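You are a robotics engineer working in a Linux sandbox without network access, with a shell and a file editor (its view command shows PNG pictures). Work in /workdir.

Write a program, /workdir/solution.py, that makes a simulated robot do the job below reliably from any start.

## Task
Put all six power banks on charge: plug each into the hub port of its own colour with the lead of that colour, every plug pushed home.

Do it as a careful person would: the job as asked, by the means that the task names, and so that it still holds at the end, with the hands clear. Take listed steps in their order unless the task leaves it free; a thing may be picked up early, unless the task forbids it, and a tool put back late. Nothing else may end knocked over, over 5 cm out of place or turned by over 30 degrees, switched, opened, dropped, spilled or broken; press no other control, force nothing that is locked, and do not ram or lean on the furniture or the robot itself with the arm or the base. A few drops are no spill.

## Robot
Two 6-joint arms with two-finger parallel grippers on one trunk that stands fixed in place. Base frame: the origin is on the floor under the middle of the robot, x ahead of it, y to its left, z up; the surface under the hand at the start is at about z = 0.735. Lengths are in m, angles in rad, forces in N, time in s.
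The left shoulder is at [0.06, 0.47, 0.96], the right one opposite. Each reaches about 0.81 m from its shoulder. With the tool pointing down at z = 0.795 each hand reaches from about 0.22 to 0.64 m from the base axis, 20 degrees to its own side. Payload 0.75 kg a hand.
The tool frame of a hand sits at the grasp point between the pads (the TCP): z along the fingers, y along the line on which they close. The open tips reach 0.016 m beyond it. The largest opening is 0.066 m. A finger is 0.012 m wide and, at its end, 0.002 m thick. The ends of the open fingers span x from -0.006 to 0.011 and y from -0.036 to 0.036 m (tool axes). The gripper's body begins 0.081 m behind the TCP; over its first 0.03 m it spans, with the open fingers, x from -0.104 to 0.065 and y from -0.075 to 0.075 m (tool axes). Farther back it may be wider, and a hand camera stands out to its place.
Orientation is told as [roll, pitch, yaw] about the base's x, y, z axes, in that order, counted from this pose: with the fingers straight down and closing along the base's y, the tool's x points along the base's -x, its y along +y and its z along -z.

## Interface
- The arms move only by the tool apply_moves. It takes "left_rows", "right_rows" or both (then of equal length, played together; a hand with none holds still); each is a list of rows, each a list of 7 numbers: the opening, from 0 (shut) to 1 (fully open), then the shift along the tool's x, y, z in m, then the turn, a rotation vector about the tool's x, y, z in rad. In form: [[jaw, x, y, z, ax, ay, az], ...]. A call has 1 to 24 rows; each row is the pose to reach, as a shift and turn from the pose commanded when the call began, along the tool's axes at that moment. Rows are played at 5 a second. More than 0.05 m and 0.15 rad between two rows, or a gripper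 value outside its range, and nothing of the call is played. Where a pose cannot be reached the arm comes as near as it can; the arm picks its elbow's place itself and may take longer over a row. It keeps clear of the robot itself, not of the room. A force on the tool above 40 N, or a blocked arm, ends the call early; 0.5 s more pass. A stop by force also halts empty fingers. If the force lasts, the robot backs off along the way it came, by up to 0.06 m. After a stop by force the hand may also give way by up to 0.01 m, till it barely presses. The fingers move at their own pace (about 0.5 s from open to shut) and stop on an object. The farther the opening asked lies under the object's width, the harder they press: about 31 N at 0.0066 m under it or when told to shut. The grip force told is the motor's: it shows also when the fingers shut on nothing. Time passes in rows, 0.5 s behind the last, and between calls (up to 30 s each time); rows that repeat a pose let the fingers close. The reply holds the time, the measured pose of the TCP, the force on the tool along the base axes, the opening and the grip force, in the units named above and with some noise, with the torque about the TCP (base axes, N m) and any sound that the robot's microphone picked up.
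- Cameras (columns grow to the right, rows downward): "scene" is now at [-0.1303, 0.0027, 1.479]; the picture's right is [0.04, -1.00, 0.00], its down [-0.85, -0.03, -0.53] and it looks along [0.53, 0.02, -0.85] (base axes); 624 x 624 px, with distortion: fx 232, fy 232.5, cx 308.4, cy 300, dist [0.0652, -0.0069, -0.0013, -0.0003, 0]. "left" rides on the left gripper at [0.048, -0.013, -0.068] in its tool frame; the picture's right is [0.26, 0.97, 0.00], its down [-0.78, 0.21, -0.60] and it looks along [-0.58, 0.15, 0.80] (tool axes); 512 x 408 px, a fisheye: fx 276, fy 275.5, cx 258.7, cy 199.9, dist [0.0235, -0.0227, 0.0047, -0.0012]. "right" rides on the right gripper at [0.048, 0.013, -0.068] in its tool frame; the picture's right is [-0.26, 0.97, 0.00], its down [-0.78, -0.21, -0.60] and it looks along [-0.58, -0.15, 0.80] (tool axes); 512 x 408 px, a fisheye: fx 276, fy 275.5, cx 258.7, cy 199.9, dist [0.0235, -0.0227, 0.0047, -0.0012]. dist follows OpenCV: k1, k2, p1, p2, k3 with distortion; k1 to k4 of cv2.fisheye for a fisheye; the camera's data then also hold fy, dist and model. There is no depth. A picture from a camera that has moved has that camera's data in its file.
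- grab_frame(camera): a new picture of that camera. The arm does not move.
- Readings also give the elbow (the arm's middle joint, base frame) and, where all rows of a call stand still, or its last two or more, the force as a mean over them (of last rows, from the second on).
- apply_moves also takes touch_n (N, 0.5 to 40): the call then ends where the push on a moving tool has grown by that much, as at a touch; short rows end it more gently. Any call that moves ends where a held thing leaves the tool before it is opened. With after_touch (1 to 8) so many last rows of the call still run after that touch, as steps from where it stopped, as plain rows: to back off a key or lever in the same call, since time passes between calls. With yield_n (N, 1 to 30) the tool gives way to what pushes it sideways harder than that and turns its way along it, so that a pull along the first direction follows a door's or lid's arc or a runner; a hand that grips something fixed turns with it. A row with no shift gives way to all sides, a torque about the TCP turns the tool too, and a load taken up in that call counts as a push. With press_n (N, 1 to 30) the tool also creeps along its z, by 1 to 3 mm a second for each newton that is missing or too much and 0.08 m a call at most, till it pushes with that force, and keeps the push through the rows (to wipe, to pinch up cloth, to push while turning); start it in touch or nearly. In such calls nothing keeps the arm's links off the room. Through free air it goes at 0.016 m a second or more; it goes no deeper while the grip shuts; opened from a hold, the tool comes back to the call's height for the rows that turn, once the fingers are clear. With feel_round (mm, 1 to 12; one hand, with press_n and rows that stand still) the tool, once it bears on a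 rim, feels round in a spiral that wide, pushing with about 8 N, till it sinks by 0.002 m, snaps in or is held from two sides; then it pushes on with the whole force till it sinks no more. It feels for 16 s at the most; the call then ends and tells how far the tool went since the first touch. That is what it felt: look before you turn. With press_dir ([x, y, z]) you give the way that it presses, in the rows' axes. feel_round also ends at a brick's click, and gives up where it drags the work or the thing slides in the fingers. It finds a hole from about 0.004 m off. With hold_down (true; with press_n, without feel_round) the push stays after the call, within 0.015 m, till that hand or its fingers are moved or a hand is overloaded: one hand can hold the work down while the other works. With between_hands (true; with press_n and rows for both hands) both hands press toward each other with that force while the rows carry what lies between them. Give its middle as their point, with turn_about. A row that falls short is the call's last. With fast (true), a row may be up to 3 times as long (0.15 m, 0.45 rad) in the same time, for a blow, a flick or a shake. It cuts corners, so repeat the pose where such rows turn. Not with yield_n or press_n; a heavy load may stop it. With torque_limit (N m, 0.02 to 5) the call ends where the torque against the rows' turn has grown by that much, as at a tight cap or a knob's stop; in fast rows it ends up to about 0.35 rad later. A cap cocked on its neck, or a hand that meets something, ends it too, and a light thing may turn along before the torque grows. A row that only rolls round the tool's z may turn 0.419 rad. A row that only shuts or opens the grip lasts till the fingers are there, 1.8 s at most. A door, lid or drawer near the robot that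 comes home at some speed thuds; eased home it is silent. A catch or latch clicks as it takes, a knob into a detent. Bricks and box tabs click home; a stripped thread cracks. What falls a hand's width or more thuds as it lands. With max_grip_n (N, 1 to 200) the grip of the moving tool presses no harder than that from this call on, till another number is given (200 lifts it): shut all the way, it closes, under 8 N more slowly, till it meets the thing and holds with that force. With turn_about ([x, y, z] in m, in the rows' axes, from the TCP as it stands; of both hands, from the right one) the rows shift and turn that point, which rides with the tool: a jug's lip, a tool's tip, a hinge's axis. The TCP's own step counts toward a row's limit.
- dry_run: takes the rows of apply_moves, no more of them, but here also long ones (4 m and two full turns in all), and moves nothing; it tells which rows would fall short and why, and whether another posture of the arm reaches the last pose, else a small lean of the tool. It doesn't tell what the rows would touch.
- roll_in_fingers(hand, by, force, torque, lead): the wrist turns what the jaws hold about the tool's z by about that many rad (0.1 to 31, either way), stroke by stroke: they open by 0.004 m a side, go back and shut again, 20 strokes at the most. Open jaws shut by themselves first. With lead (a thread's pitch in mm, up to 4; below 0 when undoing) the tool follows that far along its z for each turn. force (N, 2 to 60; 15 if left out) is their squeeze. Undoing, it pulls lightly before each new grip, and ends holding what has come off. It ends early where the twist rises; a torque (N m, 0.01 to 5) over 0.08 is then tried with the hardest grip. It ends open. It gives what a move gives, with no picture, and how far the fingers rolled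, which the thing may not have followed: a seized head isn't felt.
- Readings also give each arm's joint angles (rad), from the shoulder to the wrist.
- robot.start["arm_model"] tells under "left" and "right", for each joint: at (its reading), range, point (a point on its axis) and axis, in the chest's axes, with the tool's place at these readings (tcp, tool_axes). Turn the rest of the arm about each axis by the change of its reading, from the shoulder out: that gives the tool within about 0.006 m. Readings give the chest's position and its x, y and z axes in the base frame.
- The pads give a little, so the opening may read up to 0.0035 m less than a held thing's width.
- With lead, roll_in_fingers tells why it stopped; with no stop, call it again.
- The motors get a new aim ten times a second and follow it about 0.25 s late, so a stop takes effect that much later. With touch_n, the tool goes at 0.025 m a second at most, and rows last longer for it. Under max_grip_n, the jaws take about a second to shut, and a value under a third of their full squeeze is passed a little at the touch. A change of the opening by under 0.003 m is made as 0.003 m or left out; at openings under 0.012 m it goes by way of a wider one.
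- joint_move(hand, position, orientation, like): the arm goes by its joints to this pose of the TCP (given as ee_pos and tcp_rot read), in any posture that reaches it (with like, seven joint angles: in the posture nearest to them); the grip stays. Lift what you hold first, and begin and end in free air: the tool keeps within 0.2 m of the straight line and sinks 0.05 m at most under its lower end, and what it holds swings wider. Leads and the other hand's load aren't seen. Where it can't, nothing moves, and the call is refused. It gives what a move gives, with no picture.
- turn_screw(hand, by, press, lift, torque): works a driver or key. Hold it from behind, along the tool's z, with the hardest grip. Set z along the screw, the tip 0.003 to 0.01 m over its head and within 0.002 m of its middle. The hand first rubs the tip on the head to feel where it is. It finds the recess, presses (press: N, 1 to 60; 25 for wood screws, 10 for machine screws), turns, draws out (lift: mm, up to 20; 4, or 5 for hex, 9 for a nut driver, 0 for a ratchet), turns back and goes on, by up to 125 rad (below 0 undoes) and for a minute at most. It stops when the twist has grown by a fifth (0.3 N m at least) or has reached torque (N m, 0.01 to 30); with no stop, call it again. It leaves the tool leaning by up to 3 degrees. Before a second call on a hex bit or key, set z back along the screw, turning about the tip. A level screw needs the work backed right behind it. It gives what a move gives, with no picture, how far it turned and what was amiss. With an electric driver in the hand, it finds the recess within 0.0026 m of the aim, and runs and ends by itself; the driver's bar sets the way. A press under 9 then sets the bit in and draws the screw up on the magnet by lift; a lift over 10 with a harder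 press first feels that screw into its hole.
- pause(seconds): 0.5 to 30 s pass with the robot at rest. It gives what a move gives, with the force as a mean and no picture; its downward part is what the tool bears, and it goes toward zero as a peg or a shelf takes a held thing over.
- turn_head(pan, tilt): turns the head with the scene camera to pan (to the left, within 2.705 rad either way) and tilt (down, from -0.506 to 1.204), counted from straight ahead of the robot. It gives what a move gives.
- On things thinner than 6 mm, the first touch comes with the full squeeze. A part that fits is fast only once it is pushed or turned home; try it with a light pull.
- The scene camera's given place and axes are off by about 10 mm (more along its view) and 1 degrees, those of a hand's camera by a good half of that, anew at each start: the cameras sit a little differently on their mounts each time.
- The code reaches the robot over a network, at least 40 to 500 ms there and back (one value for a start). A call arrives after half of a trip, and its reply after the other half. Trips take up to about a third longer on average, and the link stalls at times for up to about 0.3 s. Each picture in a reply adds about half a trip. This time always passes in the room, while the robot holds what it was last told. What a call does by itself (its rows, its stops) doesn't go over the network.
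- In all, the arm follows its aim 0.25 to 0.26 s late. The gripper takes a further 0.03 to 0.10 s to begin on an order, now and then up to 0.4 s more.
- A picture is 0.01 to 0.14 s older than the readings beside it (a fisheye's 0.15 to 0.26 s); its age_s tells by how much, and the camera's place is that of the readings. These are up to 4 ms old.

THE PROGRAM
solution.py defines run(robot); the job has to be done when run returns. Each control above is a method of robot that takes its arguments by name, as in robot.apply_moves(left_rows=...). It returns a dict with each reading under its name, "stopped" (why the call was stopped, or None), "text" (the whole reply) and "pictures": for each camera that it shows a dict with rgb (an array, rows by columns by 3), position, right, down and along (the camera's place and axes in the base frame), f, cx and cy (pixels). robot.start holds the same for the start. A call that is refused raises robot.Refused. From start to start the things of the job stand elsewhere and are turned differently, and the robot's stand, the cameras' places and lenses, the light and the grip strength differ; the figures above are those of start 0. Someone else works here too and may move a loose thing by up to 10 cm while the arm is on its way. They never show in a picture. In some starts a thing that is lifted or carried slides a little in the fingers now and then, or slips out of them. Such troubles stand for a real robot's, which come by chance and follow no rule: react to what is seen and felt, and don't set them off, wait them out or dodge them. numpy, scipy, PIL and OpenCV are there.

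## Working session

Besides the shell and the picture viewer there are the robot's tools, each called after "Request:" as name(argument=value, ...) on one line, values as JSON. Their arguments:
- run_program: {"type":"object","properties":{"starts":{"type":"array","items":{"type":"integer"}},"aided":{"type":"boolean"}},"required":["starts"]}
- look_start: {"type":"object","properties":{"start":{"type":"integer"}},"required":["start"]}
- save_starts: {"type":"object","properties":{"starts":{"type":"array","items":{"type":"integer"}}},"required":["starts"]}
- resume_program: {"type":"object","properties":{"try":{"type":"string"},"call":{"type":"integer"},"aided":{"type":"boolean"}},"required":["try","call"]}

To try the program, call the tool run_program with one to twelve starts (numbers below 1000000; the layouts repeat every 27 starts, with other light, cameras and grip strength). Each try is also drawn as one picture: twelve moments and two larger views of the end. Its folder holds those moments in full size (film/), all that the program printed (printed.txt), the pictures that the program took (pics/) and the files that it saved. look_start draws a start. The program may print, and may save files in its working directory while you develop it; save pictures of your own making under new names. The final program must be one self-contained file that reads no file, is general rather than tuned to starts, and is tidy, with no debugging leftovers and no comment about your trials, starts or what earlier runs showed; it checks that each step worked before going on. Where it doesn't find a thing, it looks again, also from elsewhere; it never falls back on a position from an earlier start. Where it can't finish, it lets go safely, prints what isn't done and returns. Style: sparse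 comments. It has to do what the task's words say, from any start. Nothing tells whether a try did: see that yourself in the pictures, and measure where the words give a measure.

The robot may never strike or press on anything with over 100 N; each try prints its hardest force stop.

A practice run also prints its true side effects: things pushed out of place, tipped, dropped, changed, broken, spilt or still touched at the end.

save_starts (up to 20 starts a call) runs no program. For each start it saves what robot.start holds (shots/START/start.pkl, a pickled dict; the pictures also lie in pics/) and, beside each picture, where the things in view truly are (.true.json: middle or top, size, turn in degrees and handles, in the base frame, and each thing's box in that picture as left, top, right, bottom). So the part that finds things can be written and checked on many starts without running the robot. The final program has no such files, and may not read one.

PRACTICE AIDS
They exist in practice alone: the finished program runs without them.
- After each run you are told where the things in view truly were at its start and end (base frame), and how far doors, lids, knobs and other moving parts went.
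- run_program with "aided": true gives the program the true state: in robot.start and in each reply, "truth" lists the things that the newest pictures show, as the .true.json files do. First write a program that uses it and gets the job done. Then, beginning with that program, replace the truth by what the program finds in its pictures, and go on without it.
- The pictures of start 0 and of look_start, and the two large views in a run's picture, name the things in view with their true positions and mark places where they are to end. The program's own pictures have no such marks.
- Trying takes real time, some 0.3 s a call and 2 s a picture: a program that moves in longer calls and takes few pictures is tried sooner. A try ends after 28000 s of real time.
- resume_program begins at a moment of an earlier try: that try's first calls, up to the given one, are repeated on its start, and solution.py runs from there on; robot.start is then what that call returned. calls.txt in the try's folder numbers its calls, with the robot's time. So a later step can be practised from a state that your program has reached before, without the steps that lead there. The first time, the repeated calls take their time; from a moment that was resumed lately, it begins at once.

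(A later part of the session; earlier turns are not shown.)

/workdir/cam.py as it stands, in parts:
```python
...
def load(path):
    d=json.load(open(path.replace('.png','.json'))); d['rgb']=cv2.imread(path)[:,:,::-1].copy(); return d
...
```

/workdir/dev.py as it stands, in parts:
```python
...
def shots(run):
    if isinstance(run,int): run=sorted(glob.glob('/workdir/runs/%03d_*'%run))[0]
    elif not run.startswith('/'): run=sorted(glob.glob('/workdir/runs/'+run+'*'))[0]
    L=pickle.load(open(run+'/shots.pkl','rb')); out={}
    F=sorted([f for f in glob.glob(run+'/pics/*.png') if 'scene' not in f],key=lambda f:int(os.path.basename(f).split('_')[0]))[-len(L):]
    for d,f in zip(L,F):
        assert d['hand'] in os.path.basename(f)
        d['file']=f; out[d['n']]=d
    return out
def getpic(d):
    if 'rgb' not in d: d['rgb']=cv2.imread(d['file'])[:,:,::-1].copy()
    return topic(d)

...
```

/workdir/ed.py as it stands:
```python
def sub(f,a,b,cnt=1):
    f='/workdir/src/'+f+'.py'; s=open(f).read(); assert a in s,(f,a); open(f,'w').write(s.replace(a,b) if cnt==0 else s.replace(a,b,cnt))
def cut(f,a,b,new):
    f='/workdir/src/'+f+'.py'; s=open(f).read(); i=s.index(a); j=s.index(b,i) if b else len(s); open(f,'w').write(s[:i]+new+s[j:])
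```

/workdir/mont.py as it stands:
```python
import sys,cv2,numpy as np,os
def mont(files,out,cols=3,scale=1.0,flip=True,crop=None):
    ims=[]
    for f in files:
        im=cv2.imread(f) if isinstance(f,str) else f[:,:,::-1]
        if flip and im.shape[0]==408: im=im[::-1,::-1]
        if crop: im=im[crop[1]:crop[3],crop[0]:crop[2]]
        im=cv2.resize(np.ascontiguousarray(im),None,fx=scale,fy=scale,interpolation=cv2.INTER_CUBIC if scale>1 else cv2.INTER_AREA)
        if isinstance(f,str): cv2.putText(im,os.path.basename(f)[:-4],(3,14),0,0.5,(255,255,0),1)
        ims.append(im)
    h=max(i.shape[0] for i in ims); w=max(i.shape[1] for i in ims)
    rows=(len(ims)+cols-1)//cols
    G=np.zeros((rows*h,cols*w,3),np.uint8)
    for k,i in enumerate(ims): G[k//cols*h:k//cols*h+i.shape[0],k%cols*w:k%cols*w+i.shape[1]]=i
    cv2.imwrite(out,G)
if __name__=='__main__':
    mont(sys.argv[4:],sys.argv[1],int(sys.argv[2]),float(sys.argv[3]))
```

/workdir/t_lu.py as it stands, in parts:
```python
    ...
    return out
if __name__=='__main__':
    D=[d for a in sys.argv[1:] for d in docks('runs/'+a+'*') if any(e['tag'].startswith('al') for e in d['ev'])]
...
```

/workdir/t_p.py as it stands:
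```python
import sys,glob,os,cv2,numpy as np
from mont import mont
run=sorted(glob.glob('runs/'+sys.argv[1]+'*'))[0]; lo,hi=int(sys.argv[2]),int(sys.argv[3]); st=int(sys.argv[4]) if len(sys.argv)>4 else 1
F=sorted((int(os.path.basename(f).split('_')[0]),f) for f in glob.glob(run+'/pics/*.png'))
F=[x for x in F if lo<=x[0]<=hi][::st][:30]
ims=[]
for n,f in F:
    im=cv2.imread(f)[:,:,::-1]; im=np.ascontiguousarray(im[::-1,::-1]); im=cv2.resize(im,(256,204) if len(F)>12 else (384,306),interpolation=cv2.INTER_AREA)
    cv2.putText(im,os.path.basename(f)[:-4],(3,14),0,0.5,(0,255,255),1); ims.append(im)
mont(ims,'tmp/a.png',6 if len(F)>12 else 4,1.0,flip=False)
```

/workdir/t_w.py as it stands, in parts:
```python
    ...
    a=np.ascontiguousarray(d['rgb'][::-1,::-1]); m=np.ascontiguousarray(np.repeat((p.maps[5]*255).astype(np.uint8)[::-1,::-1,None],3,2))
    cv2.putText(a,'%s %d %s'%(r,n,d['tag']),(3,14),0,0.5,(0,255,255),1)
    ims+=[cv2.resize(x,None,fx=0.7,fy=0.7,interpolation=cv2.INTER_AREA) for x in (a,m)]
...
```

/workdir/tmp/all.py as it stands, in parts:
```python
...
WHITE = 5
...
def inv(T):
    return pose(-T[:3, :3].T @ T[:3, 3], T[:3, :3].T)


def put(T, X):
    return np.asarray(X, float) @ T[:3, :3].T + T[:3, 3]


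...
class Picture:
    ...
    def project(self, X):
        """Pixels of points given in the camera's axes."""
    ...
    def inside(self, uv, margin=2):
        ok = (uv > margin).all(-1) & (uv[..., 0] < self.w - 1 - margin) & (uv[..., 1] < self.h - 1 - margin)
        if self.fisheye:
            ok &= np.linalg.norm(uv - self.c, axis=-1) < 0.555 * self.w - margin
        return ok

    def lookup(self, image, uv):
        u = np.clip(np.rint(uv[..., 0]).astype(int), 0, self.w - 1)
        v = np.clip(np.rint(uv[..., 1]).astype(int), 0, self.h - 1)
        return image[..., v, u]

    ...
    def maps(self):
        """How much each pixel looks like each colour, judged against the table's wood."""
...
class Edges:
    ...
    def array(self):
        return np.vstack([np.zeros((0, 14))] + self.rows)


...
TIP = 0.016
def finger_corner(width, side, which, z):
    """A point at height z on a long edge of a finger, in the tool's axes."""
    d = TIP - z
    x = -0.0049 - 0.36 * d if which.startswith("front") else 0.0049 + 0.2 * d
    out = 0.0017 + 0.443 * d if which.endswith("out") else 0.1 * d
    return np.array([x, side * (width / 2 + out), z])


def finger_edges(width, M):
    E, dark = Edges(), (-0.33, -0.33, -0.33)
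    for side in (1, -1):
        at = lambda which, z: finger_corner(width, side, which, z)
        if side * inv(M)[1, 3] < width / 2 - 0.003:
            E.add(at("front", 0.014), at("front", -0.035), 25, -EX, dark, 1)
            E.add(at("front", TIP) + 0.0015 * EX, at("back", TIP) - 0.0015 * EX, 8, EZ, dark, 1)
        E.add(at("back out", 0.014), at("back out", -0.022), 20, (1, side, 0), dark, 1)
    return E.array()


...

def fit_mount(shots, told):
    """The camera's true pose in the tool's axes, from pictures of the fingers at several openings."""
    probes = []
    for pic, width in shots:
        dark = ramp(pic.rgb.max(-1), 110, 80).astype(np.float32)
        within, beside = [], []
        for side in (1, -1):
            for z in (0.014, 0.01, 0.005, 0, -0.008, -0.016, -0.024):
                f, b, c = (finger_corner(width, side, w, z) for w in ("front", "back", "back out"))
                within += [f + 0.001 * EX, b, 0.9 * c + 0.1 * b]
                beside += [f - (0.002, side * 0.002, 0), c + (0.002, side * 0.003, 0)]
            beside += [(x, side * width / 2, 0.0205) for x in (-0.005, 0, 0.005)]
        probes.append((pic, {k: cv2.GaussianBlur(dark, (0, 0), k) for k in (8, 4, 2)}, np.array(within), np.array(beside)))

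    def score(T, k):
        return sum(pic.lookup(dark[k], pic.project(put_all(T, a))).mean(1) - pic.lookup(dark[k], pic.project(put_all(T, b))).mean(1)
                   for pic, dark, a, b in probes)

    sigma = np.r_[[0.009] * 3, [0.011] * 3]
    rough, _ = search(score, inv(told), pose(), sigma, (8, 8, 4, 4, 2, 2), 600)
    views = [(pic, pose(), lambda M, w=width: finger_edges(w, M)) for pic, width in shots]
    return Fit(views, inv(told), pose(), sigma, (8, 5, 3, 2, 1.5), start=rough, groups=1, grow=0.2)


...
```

View /workdir/tmp/b.png

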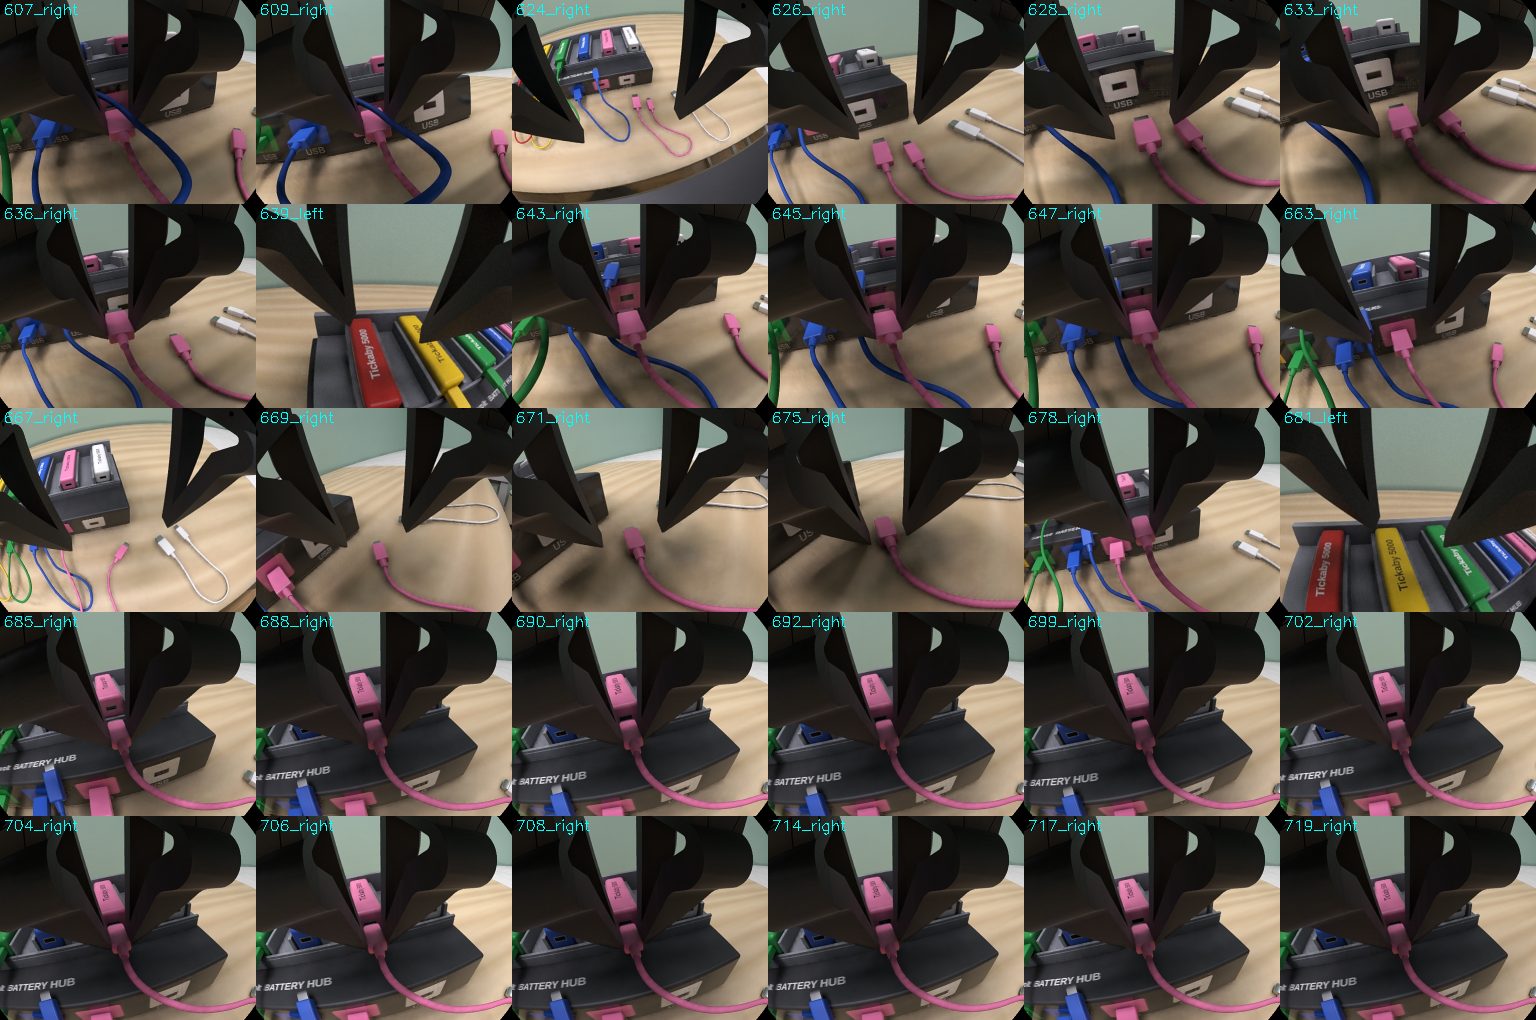

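View /workdir/tmp/a.png

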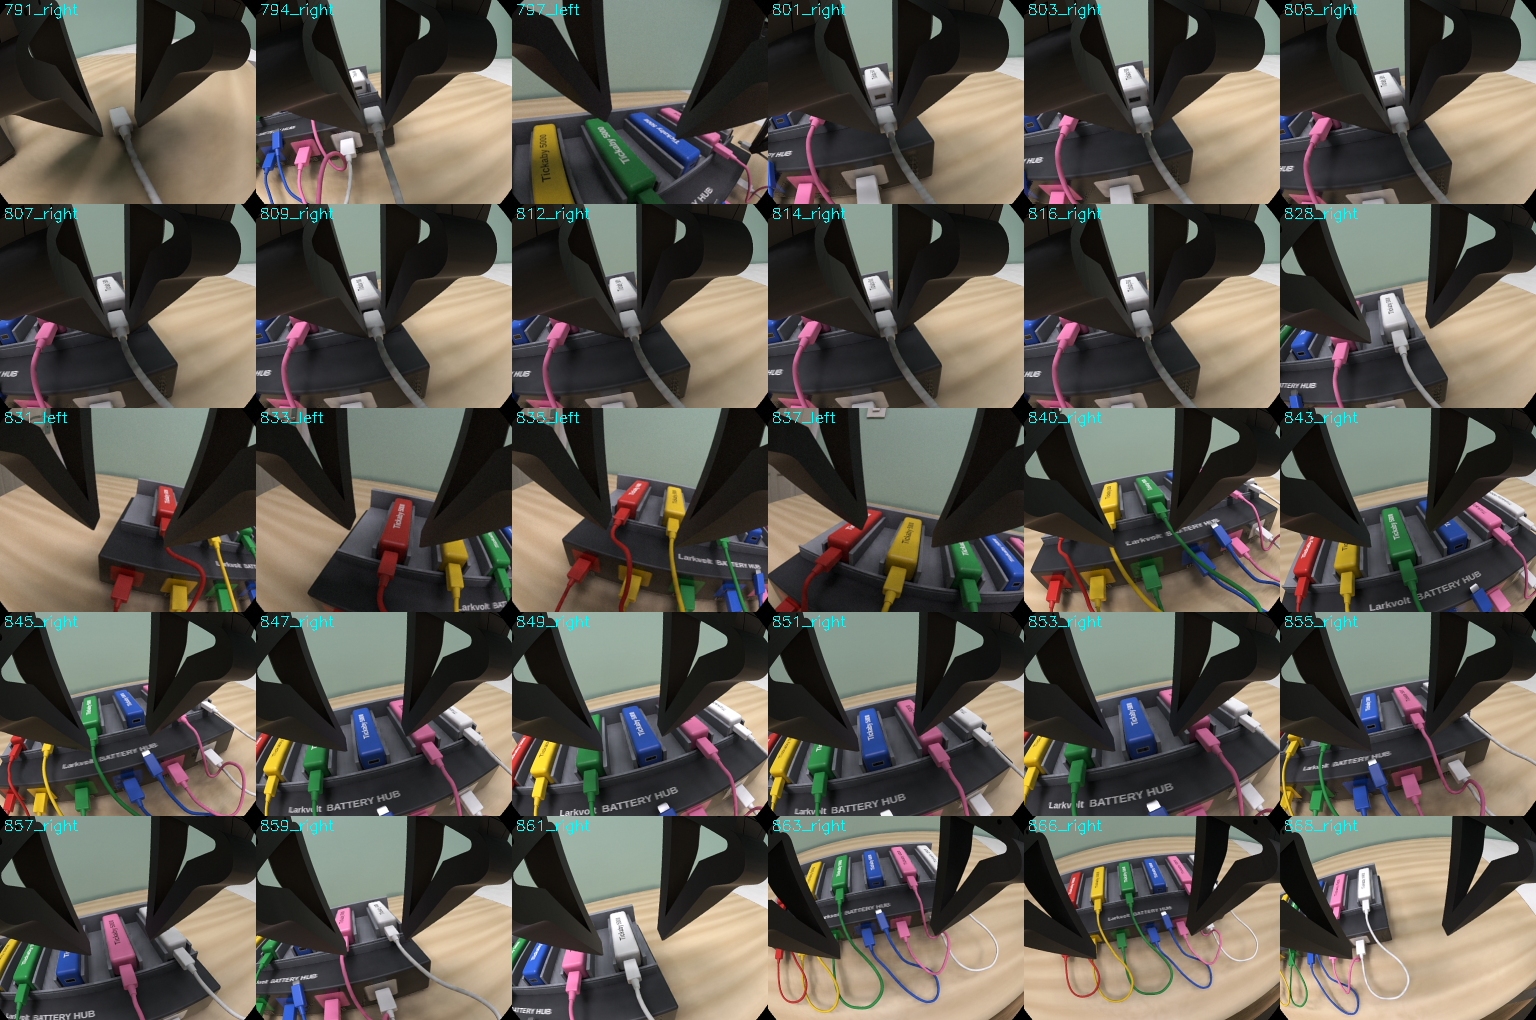

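```bash
cd /workdir; python3 t_p.py 046_start105 866 1030; cp tmp/a.png tmp/b.png;  python3 t_p.py 046_start105 1030 1400 3
```

```text
(no output)
```

View /workdir/tmp/b.png

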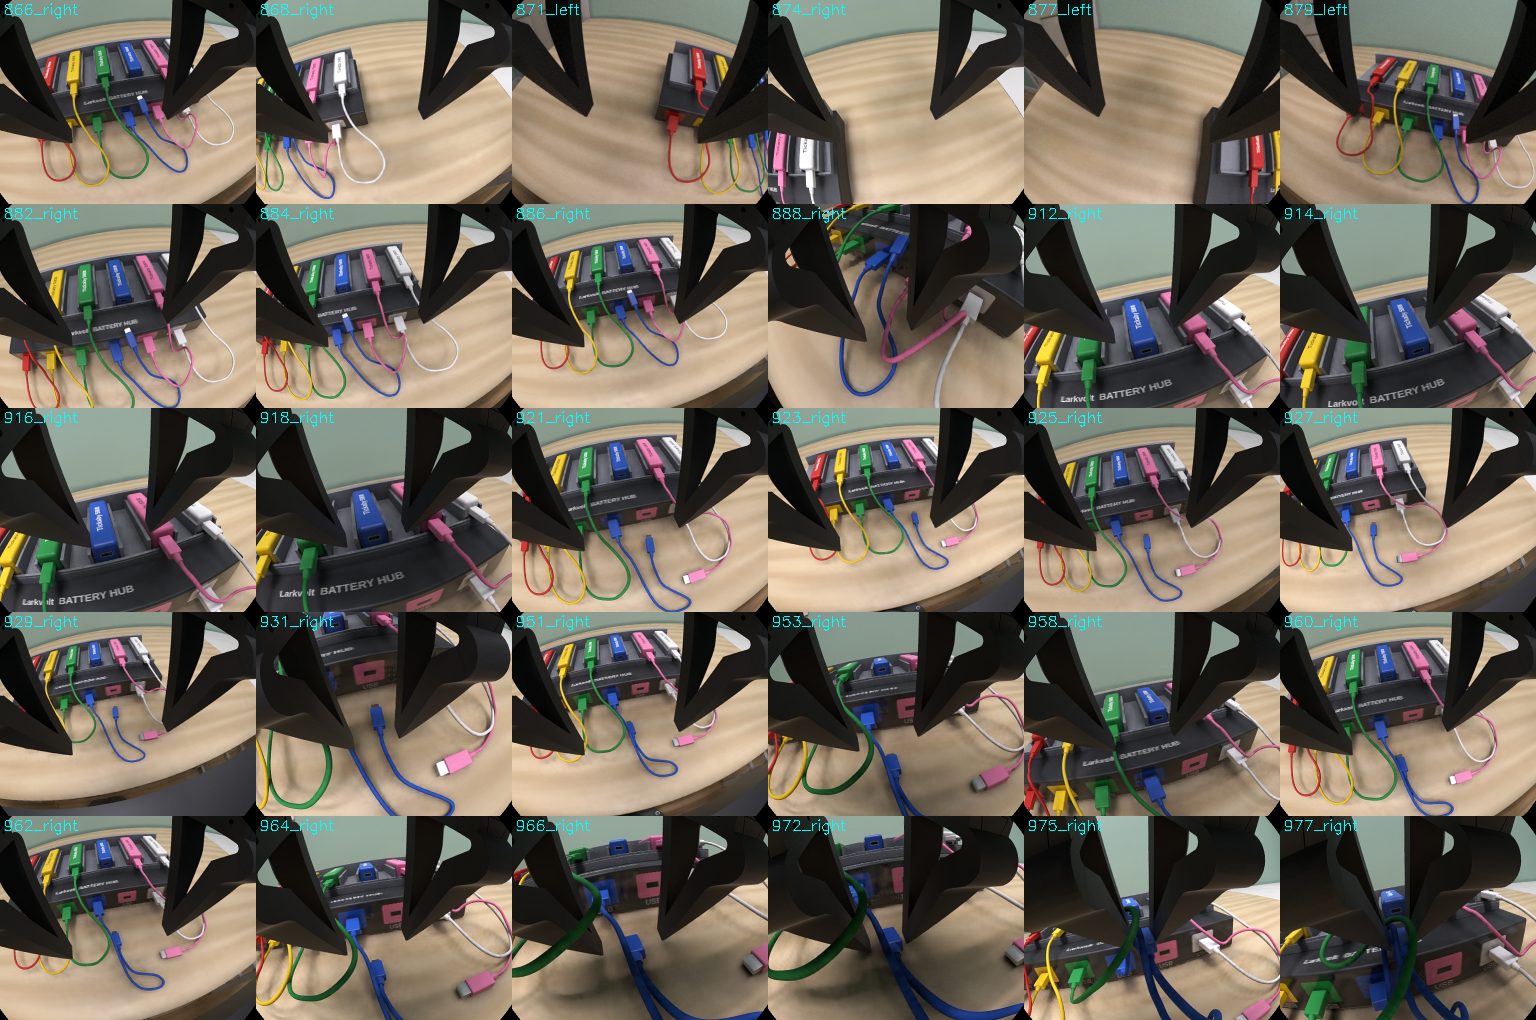

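View /workdir/tmp/a.png

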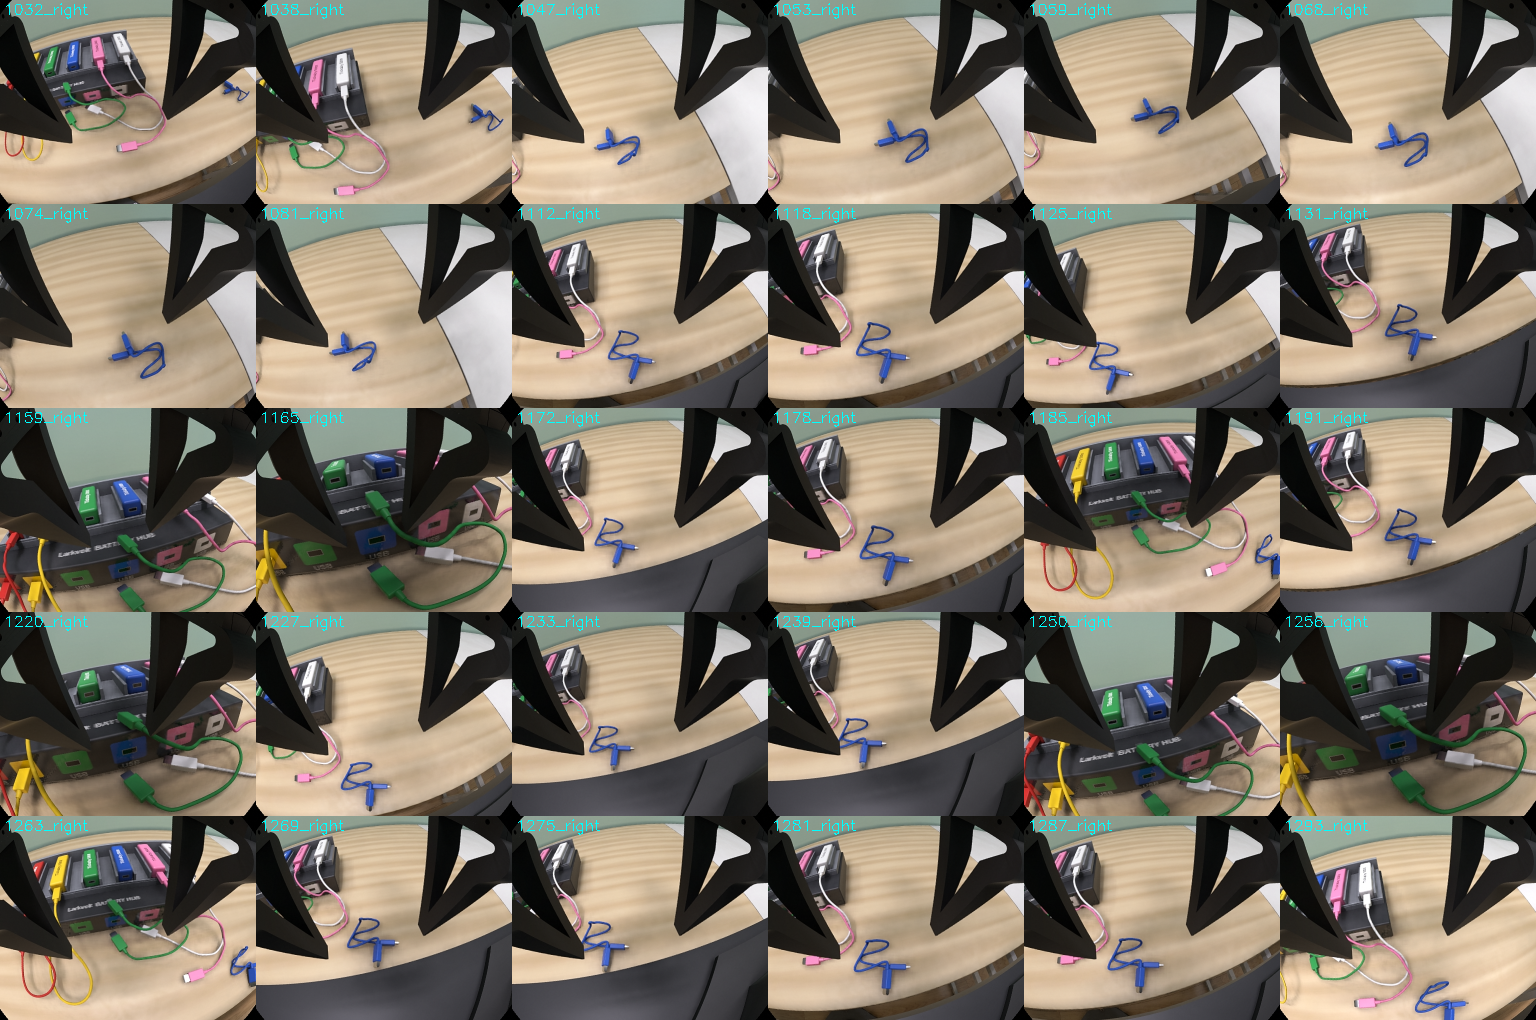

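```bash
cd /workdir; cat > t_hook.py <<'E'
from dev import *
import re
def hook(pic,mount,width,colours):
    out=[]
    for side in (1,-1):
        P=np.array([ (1-t)*finger_corner(width,side,'back',z)+t*finger_corner(width,side,w,z) for z in np.linspace(TIP-0.003,-0.035,60) for w,t in (('front',0.3),('front',0),('back out',0.15))])
        uv=pic.project(put(inv(mount),P)); ok=pic.inside(uv)
        v=pic.lookup(pic.maps[:WHITE],uv)*ok
        out.append(v.sum(1))
    return np.array(out)
if __name__=='__main__':
  res=[]
  for run in sys.argv[1:]:
    for r in sorted(glob.glob('/workdir/runs/'+run+'*')):
        try: S=shots(r)
        except Exception as e: continue
        for n,d in S.items():
            if d['tag'] in ('near','open','entry','al0','hover'):
                p=getpic(d); h=hook(p,d['mount'],d['width'],0); del d['rgb']
                res.append((os.path.basename(r),n,d['tag'],h,d['home']))
  pickle.dump(res,open('tmp/hook_%s.pkl'%sys.argv[1],'wb'))
E
(time python3 t_hook.py 045 044) 2>&1 | tail -3 & (python3 t_hook.py 041 040); wait
python3 - <<'E'
import pickle,numpy as np
res=pickle.load(open('/workdir/tmp/hook_045.pkl','rb'))+pickle.load(open('/workdir/tmp/hook_041.pkl','rb'))
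from collections import Counter
print(Counter(r[2] for r in res))
for r in res:
    done=[c for c in range(5) if (c,0) in r[4] and (c,1) in r[4]]
    if done and r[3][:,done].max()>3: print(r[0],r[1],r[2],r[3].round(0).astype(int).tolist(),len(r[4]))
E
```

```text
real	1m15.655s
user	1m3.885s
sys	0m9.488s
Counter({'near': 662, 'open': 659, 'al0': 610, 'entry': 573, 'hover': 330})
045_start101 445 near [[0, 0, 7, 0, 0], [0, 0, 0, 0, 0]] 6
045_start101 568 al0 [[4, 0, 0, 0, 59], [1, 0, 0, 0, 10]] 8
045_start102 182 near [[5, 0, 0, 0, 0], [0, 0, 0, 0, 0]] 2
045_start102 303 near [[0, 4, 0, 0, 0], [0, 0, 0, 0, 0]] 4
045_start138 802 entry [[4, 0, 0, 0, 63], [0, 0, 0, 0, 8]] 9
045_start86 542 al0 [[3, 0, 0, 0, 37], [0, 0, 0, 0, 8]] 8
045_start88 213 near [[10, 0, 0, 0, 0], [0, 0, 0, 0, 0]] 2
045_start89 196 near [[7, 0, 0, 0, 0], [0, 0, 0, 0, 0]] 2
045_start89 200 open [[4, 0, 0, 0, 0], [0, 2, 0, 0, 0]] 2
045_start89 315 near [[0, 7, 0, 0, 0], [0, 0, 0, 0, 0]] 4
045_start89 433 open [[0, 0, 4, 1, 0], [0, 0, 0, 0, 0]] 6
044_start111 777 entry [[4, 0, 0, 0, 54], [0, 0, 0, 0, 10]] 9
044_start80 205 near [[9, 0, 0, 0, 0], [0, 0, 0, 0, 0]] 2
044_start80 411 near [[0, 0, 9, 0, 0], [0, 0, 0, 0, 0]] 6
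044_start81 298 near [[0, 10, 0, 0, 0], [0, 0, 0, 0, 0]] 4
044_start81 393 near [[0, 0, 10, 0, 0], [0, 0, 0, 0, 0]] 6
044_start81 398 open [[0, 0, 4, 0, 0], [0, 0, 0, 0, 0]] 6
041_start85 211 near [[11, 0, 0, 0, 0], [0, 0, 0, 0, 0]] 2
041_start85 553 entry [[4, 0, 0, 0, 42], [0, 0, 0, 0, 6]] 8
041_start94 179 near [[6, 0, 0, 0, 0], [0, 0, 0, 0, 0]] 2
041_start94 292 near [[0, 44, 0, 0, 0], [0, 0, 0, 0, 0]] 4
041_start94 297 open [[0, 28, 0, 0, 0], [0, 0, 0, 0, 0]] 4
041_start94 300 entry [[0, 28, 5, 0, 0], [0, 0, 10, 0, 0]] 4
041_start94 304 al0 [[0, 0, 8, 0, 0], [0, 72, 0, 0, 0]] 4
041_start95 587 al0 [[3, 0, 0, 0, 86], [0, 0, 0, 0, 15]] 6
040_start54 399 near [[0, 0, 10, 0, 0], [0, 0, 0, 0, 0]] 6
040_start58 207 near [[11, 0, 0, 0, 0], [0, 0, 0, 0, 0]] 2
040_start58 212 open [[5, 0, 0, 0, 0], [0, 3, 0, 0, 0]] 2
040_start67 368 near [[0, 37, 0, 0, 0], [0, 0, 0, 0, 8]] 4
040_start67 373 open [[0, 28, 0, 0, 0], [0, 0, 0, 0, 0]] 4
040_start67 392 open [[0, 0, 0, 0, 0], [0, 60, 0, 0, 0]] 4
040_start67 395 entry [[0, 16, 13, 0, 0], [0, 0, 16, 0, 0]] 4
040_start67 399 al0 [[0, 2, 10, 0, 0], [0, 21, 16, 0, 0]] 4
```

```bash
cd /workdir; cat > t_m.py <<'E'
from dev import *
ims=[]
for a in sys.argv[1:]:
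    r,ns=a.split(':'); S=shots(r)
    for n in map(int,ns.split(',')):
        d=S[n]; getpic(d); im=np.ascontiguousarray(d['rgb'][::-1,::-1]); im=cv2.resize(im,(320,255),interpolation=cv2.INTER_AREA)
        cv2.putText(im,'%s %d %s'%(r,n,d['tag']),(3,14),0,0.45,(0,255,255),1); ims.append(im)
mont(ims,'tmp/a.png',5,1.0,flip=False)
E
python3 t_m.py 045_start101:445 045_start88:213 045_start89:196,200,433 044_start81:298,393,398 040_start58:207,212 041_start94:290,292,297,300,304 040_start67:368,373,392,395,399
```

```text
(no output)
```

View /workdir/tmp/a.png

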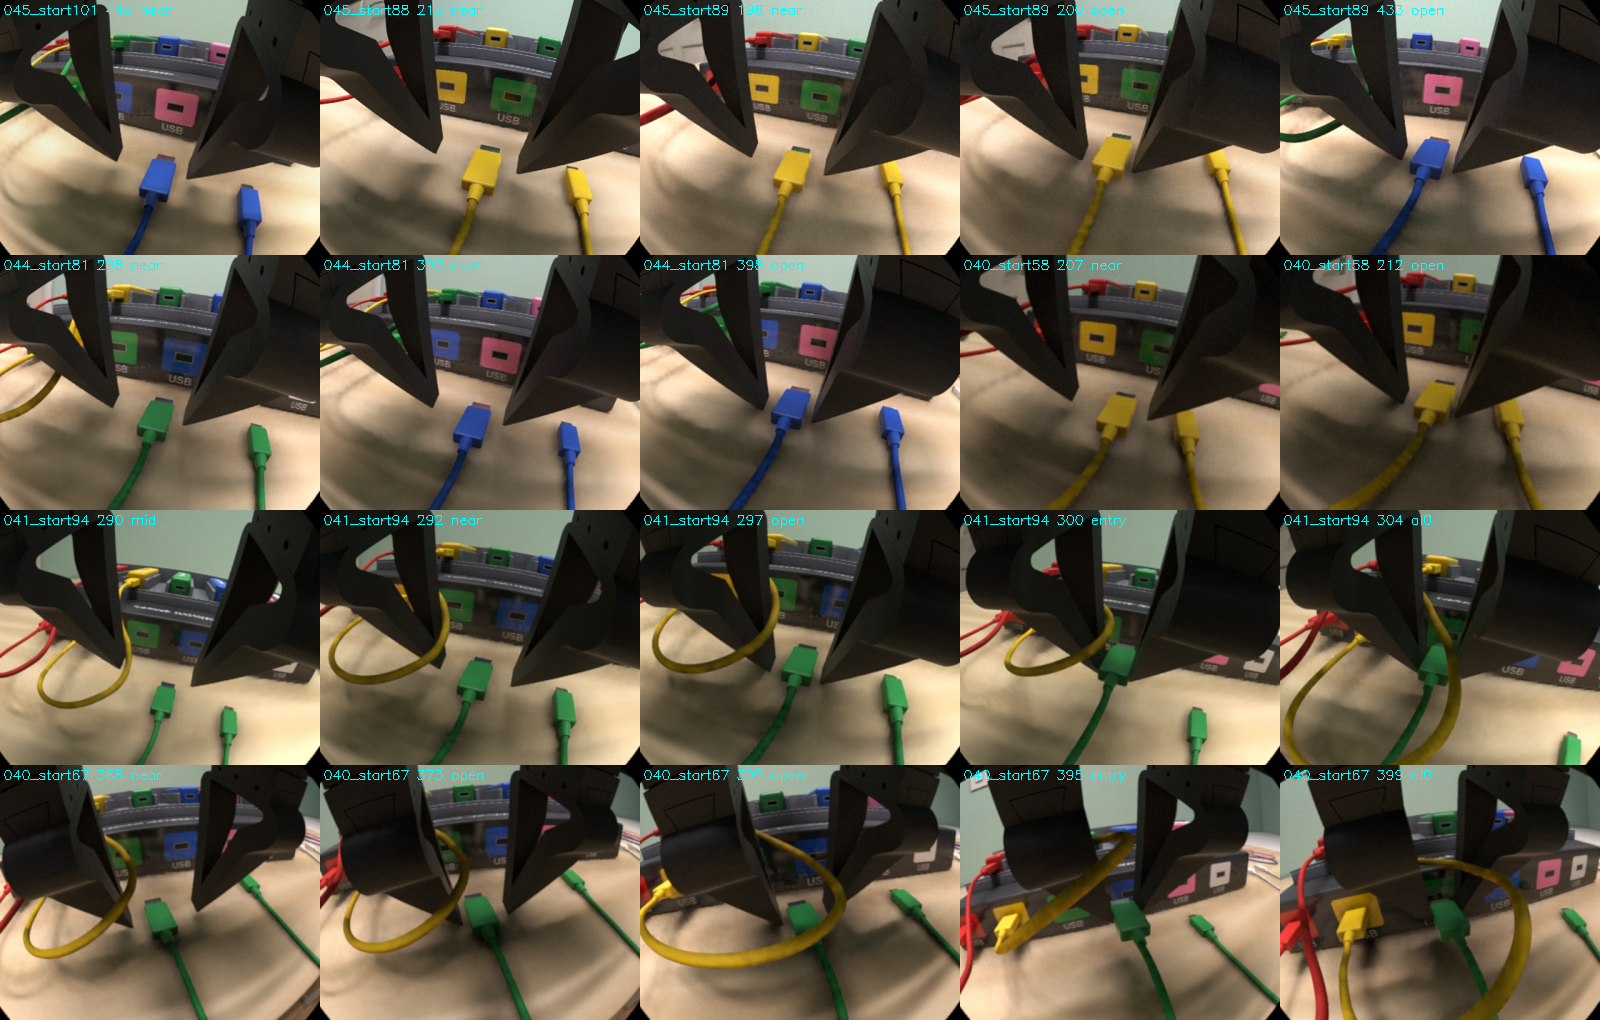

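```bash
cd /workdir; python3 - <<'E'
from ed import *
sub('b_hand','''def fit_mount(''','''def on_fingers(pic, mount, width):
    """For each colour, how much of it lies across the fingers' backs, as a cord does that a finger has hooked."""
    backs = [np.linspace(finger_corner(width, side, "back", z), finger_corner(width, side, "back out", z), 6)[2:5]
             for side in (1, -1) for z in np.linspace(0.012, -0.025, 50)]
    uv = pic.project(put(inv(mount), backs))
    return (pic.lookup(pic.maps, uv) * pic.inside(uv)).min(-1).sum(-1)


def fit_mount(''')
E
cat > t_hook.py <<'E'
from dev import *
res=[]
for run in sys.argv[1:]:
    for r in sorted(glob.glob('/workdir/runs/'+run+'*')):
        try: S=shots(r)
        except Exception as e: continue
        for n,d in S.items():
            if d['tag'] in ('near','open','tugged','al0'):
                p=getpic(d); h=on_fingers(p,d['mount'],d['width']); del d['rgb']
                res.append((os.path.basename(r),n,d['tag'],h,d['home']))
pickle.dump(res,open('tmp/hook_%s.pkl'%sys.argv[1],'wb'))
E
python3 t_hook.py 045 044 & (python3 t_hook.py 041 040 039); wait
python3 - <<'E'
import pickle,numpy as np
res=pickle.load(open('/workdir/tmp/hook_045.pkl','rb'))+pickle.load(open('/workdir/tmp/hook_041.pkl','rb'))
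for tag in ('near','open','al0','tugged'):
    H=np.array([r[3] for r in res if r[2]==tag]); print(tag,len(H),(H>0.5).sum(0),(H>2).sum(0))
for r in res:
    done=[c for c in range(6) if (c,0) in r[4] and (c,1) in r[4]]
    if done and r[3][done].max()>0.5 or r[2]=='near' and r[3].max()>1: print(r[0],r[1],r[2],r[3].round(1).tolist(),len(r[4]))
E
```

```text
near 773 [0 7 0 1 2 0] [0 5 0 1 2 0]
open 770 [0 4 0 0 0 0] [0 4 0 0 0 0]
al0 714 [0 4 0 0 1 0] [0 2 0 0 0 0]
tugged 4 [1 0 0 0 0 0] [0 0 0 0 0 0]
044_start100 634 near [0.0, 0.0, 0.0, 0.0, 14.399999618530273, 0.0] 8
044_start110 180 near [0.0, 2.200000047683716, 0.0, 0.0, 0.0, 0.0] 2
044_start122 175 near [0.0, 5.0, 0.0, 0.0, 0.0, 0.0] 2
041_start75 390 near [0.0, 0.0, 0.0, 0.0, 6.300000190734863, 0.0] 6
041_start94 292 near [0.0, 7.199999809265137, 0.0, 0.0, 0.0, 0.0] 4
041_start94 297 open [0.0, 4.199999809265137, 0.0, 0.0, 0.0, 0.0] 4
041_start94 304 al0 [0.0, 11.100000381469727, 0.0, 0.0, 0.0, 0.0] 4
041_start95 279 near [0.0, 6.0, 0.0, 0.0, 0.0, 0.0] 2
040_start67 368 near [0.0, 6.900000095367432, 0.0, 0.0, 0.0, 0.0] 4
040_start67 373 open [0.0, 8.399999618530273, 0.0, 0.0, 0.0, 0.0] 4
040_start67 392 open [0.0, 17.200000762939453, 0.0, 0.0, 0.0, 0.0] 4
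040_start67 399 al0 [0.0, 1.899999976158142, 0.10000000149011612, 0.0, 0.0, 0.0] 4
039_start25 555 near [0.0, 0.0, 0.0, 2.799999952316284, 0.0, 0.0] 8
```

```bash
cd /workdir; python3 t_m.py 044_start100:634 044_start110:180 044_start122:175 041_start75:390 039_start25:555,560,563; python3 summ.py 039_start25 | sed -n 10,22p | cut -c1-220
```

```text
 L55T [203] yW c0.00 l 0.45: m.99 n.81 o.63 al3 push<16.0,8.9>* seat(54,0.89,0.6) HOME yW
[246] yN c0.00 l 0.45: m1 n.83 o.77 al2 push<16.0,8.8>* seat(47,0.94,0.4) HOME yN
 L55T [287] FERRY green left 27 [-35 -33] -0 -4,-1 0.98 width 1.8 STEP gW
 L55T [312] gW c0.05 l 0.45: m.94 n.75 o.74 SLID al3 push<18.0,9.9>* seat(53,0.87,0.2) HOME gW
[350] gN c0.32 r 0.55: m1 n.77 o.81 al2 push<18.0,9.8>* seat(43,0.90,-0.4) HOME gN
 L54T  !! [384] NOTE draw narrow blue plug 1.99 0.00 [60.  -2.2] bend [ 450.4 -317.1  737. ]
[384] bN c1.99 r 0.35 RELAY: m1 n.91 o.81 STEP bN
 L54T [403] FERRY blue right 27 [-35 -89] -0 2,2 0.86 width 1.8 STEP bW
 L55T [428] bW c0.00 r 0.45: m.92 n.85 o.84 al2 push<16.0,11.1>* seat(61,1.00,0.1) HOME bW
[463] bN c0.00 r 0.45: m1 n.89 o.75 al6 push<22.0,1.4> al2 push<18.0,8.7>* seat(50,1.00,0.2) HOME bN
 L55T [522] FERRY pink right 27 [ -35 -145] -0 3,2 0.81 width 2.1 STEP pW
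 L54T [551] pW c0.00 r 0.45: m.91 n.82 o.79 al3 push<16.0,9.4>* seat(60,0.98,-0.3) HOME pW
[591] pN c0.00 r 0.45: m.93 n.83 o.73 SLID al4 push<16.0,7.7>* seat(49,0.98,0.6) HOME pNTraceback (most recent call last):
  File "/workdir/t_m.py", line 6, in <module>
    d=S[n]; getpic(d); im=np.ascontiguousarray(d['rgb'][::-1,::-1]); im=cv2.resize(im,(320,255),interpolation=cv2.INTER_AREA)
      ~^^^
KeyError: 560
```

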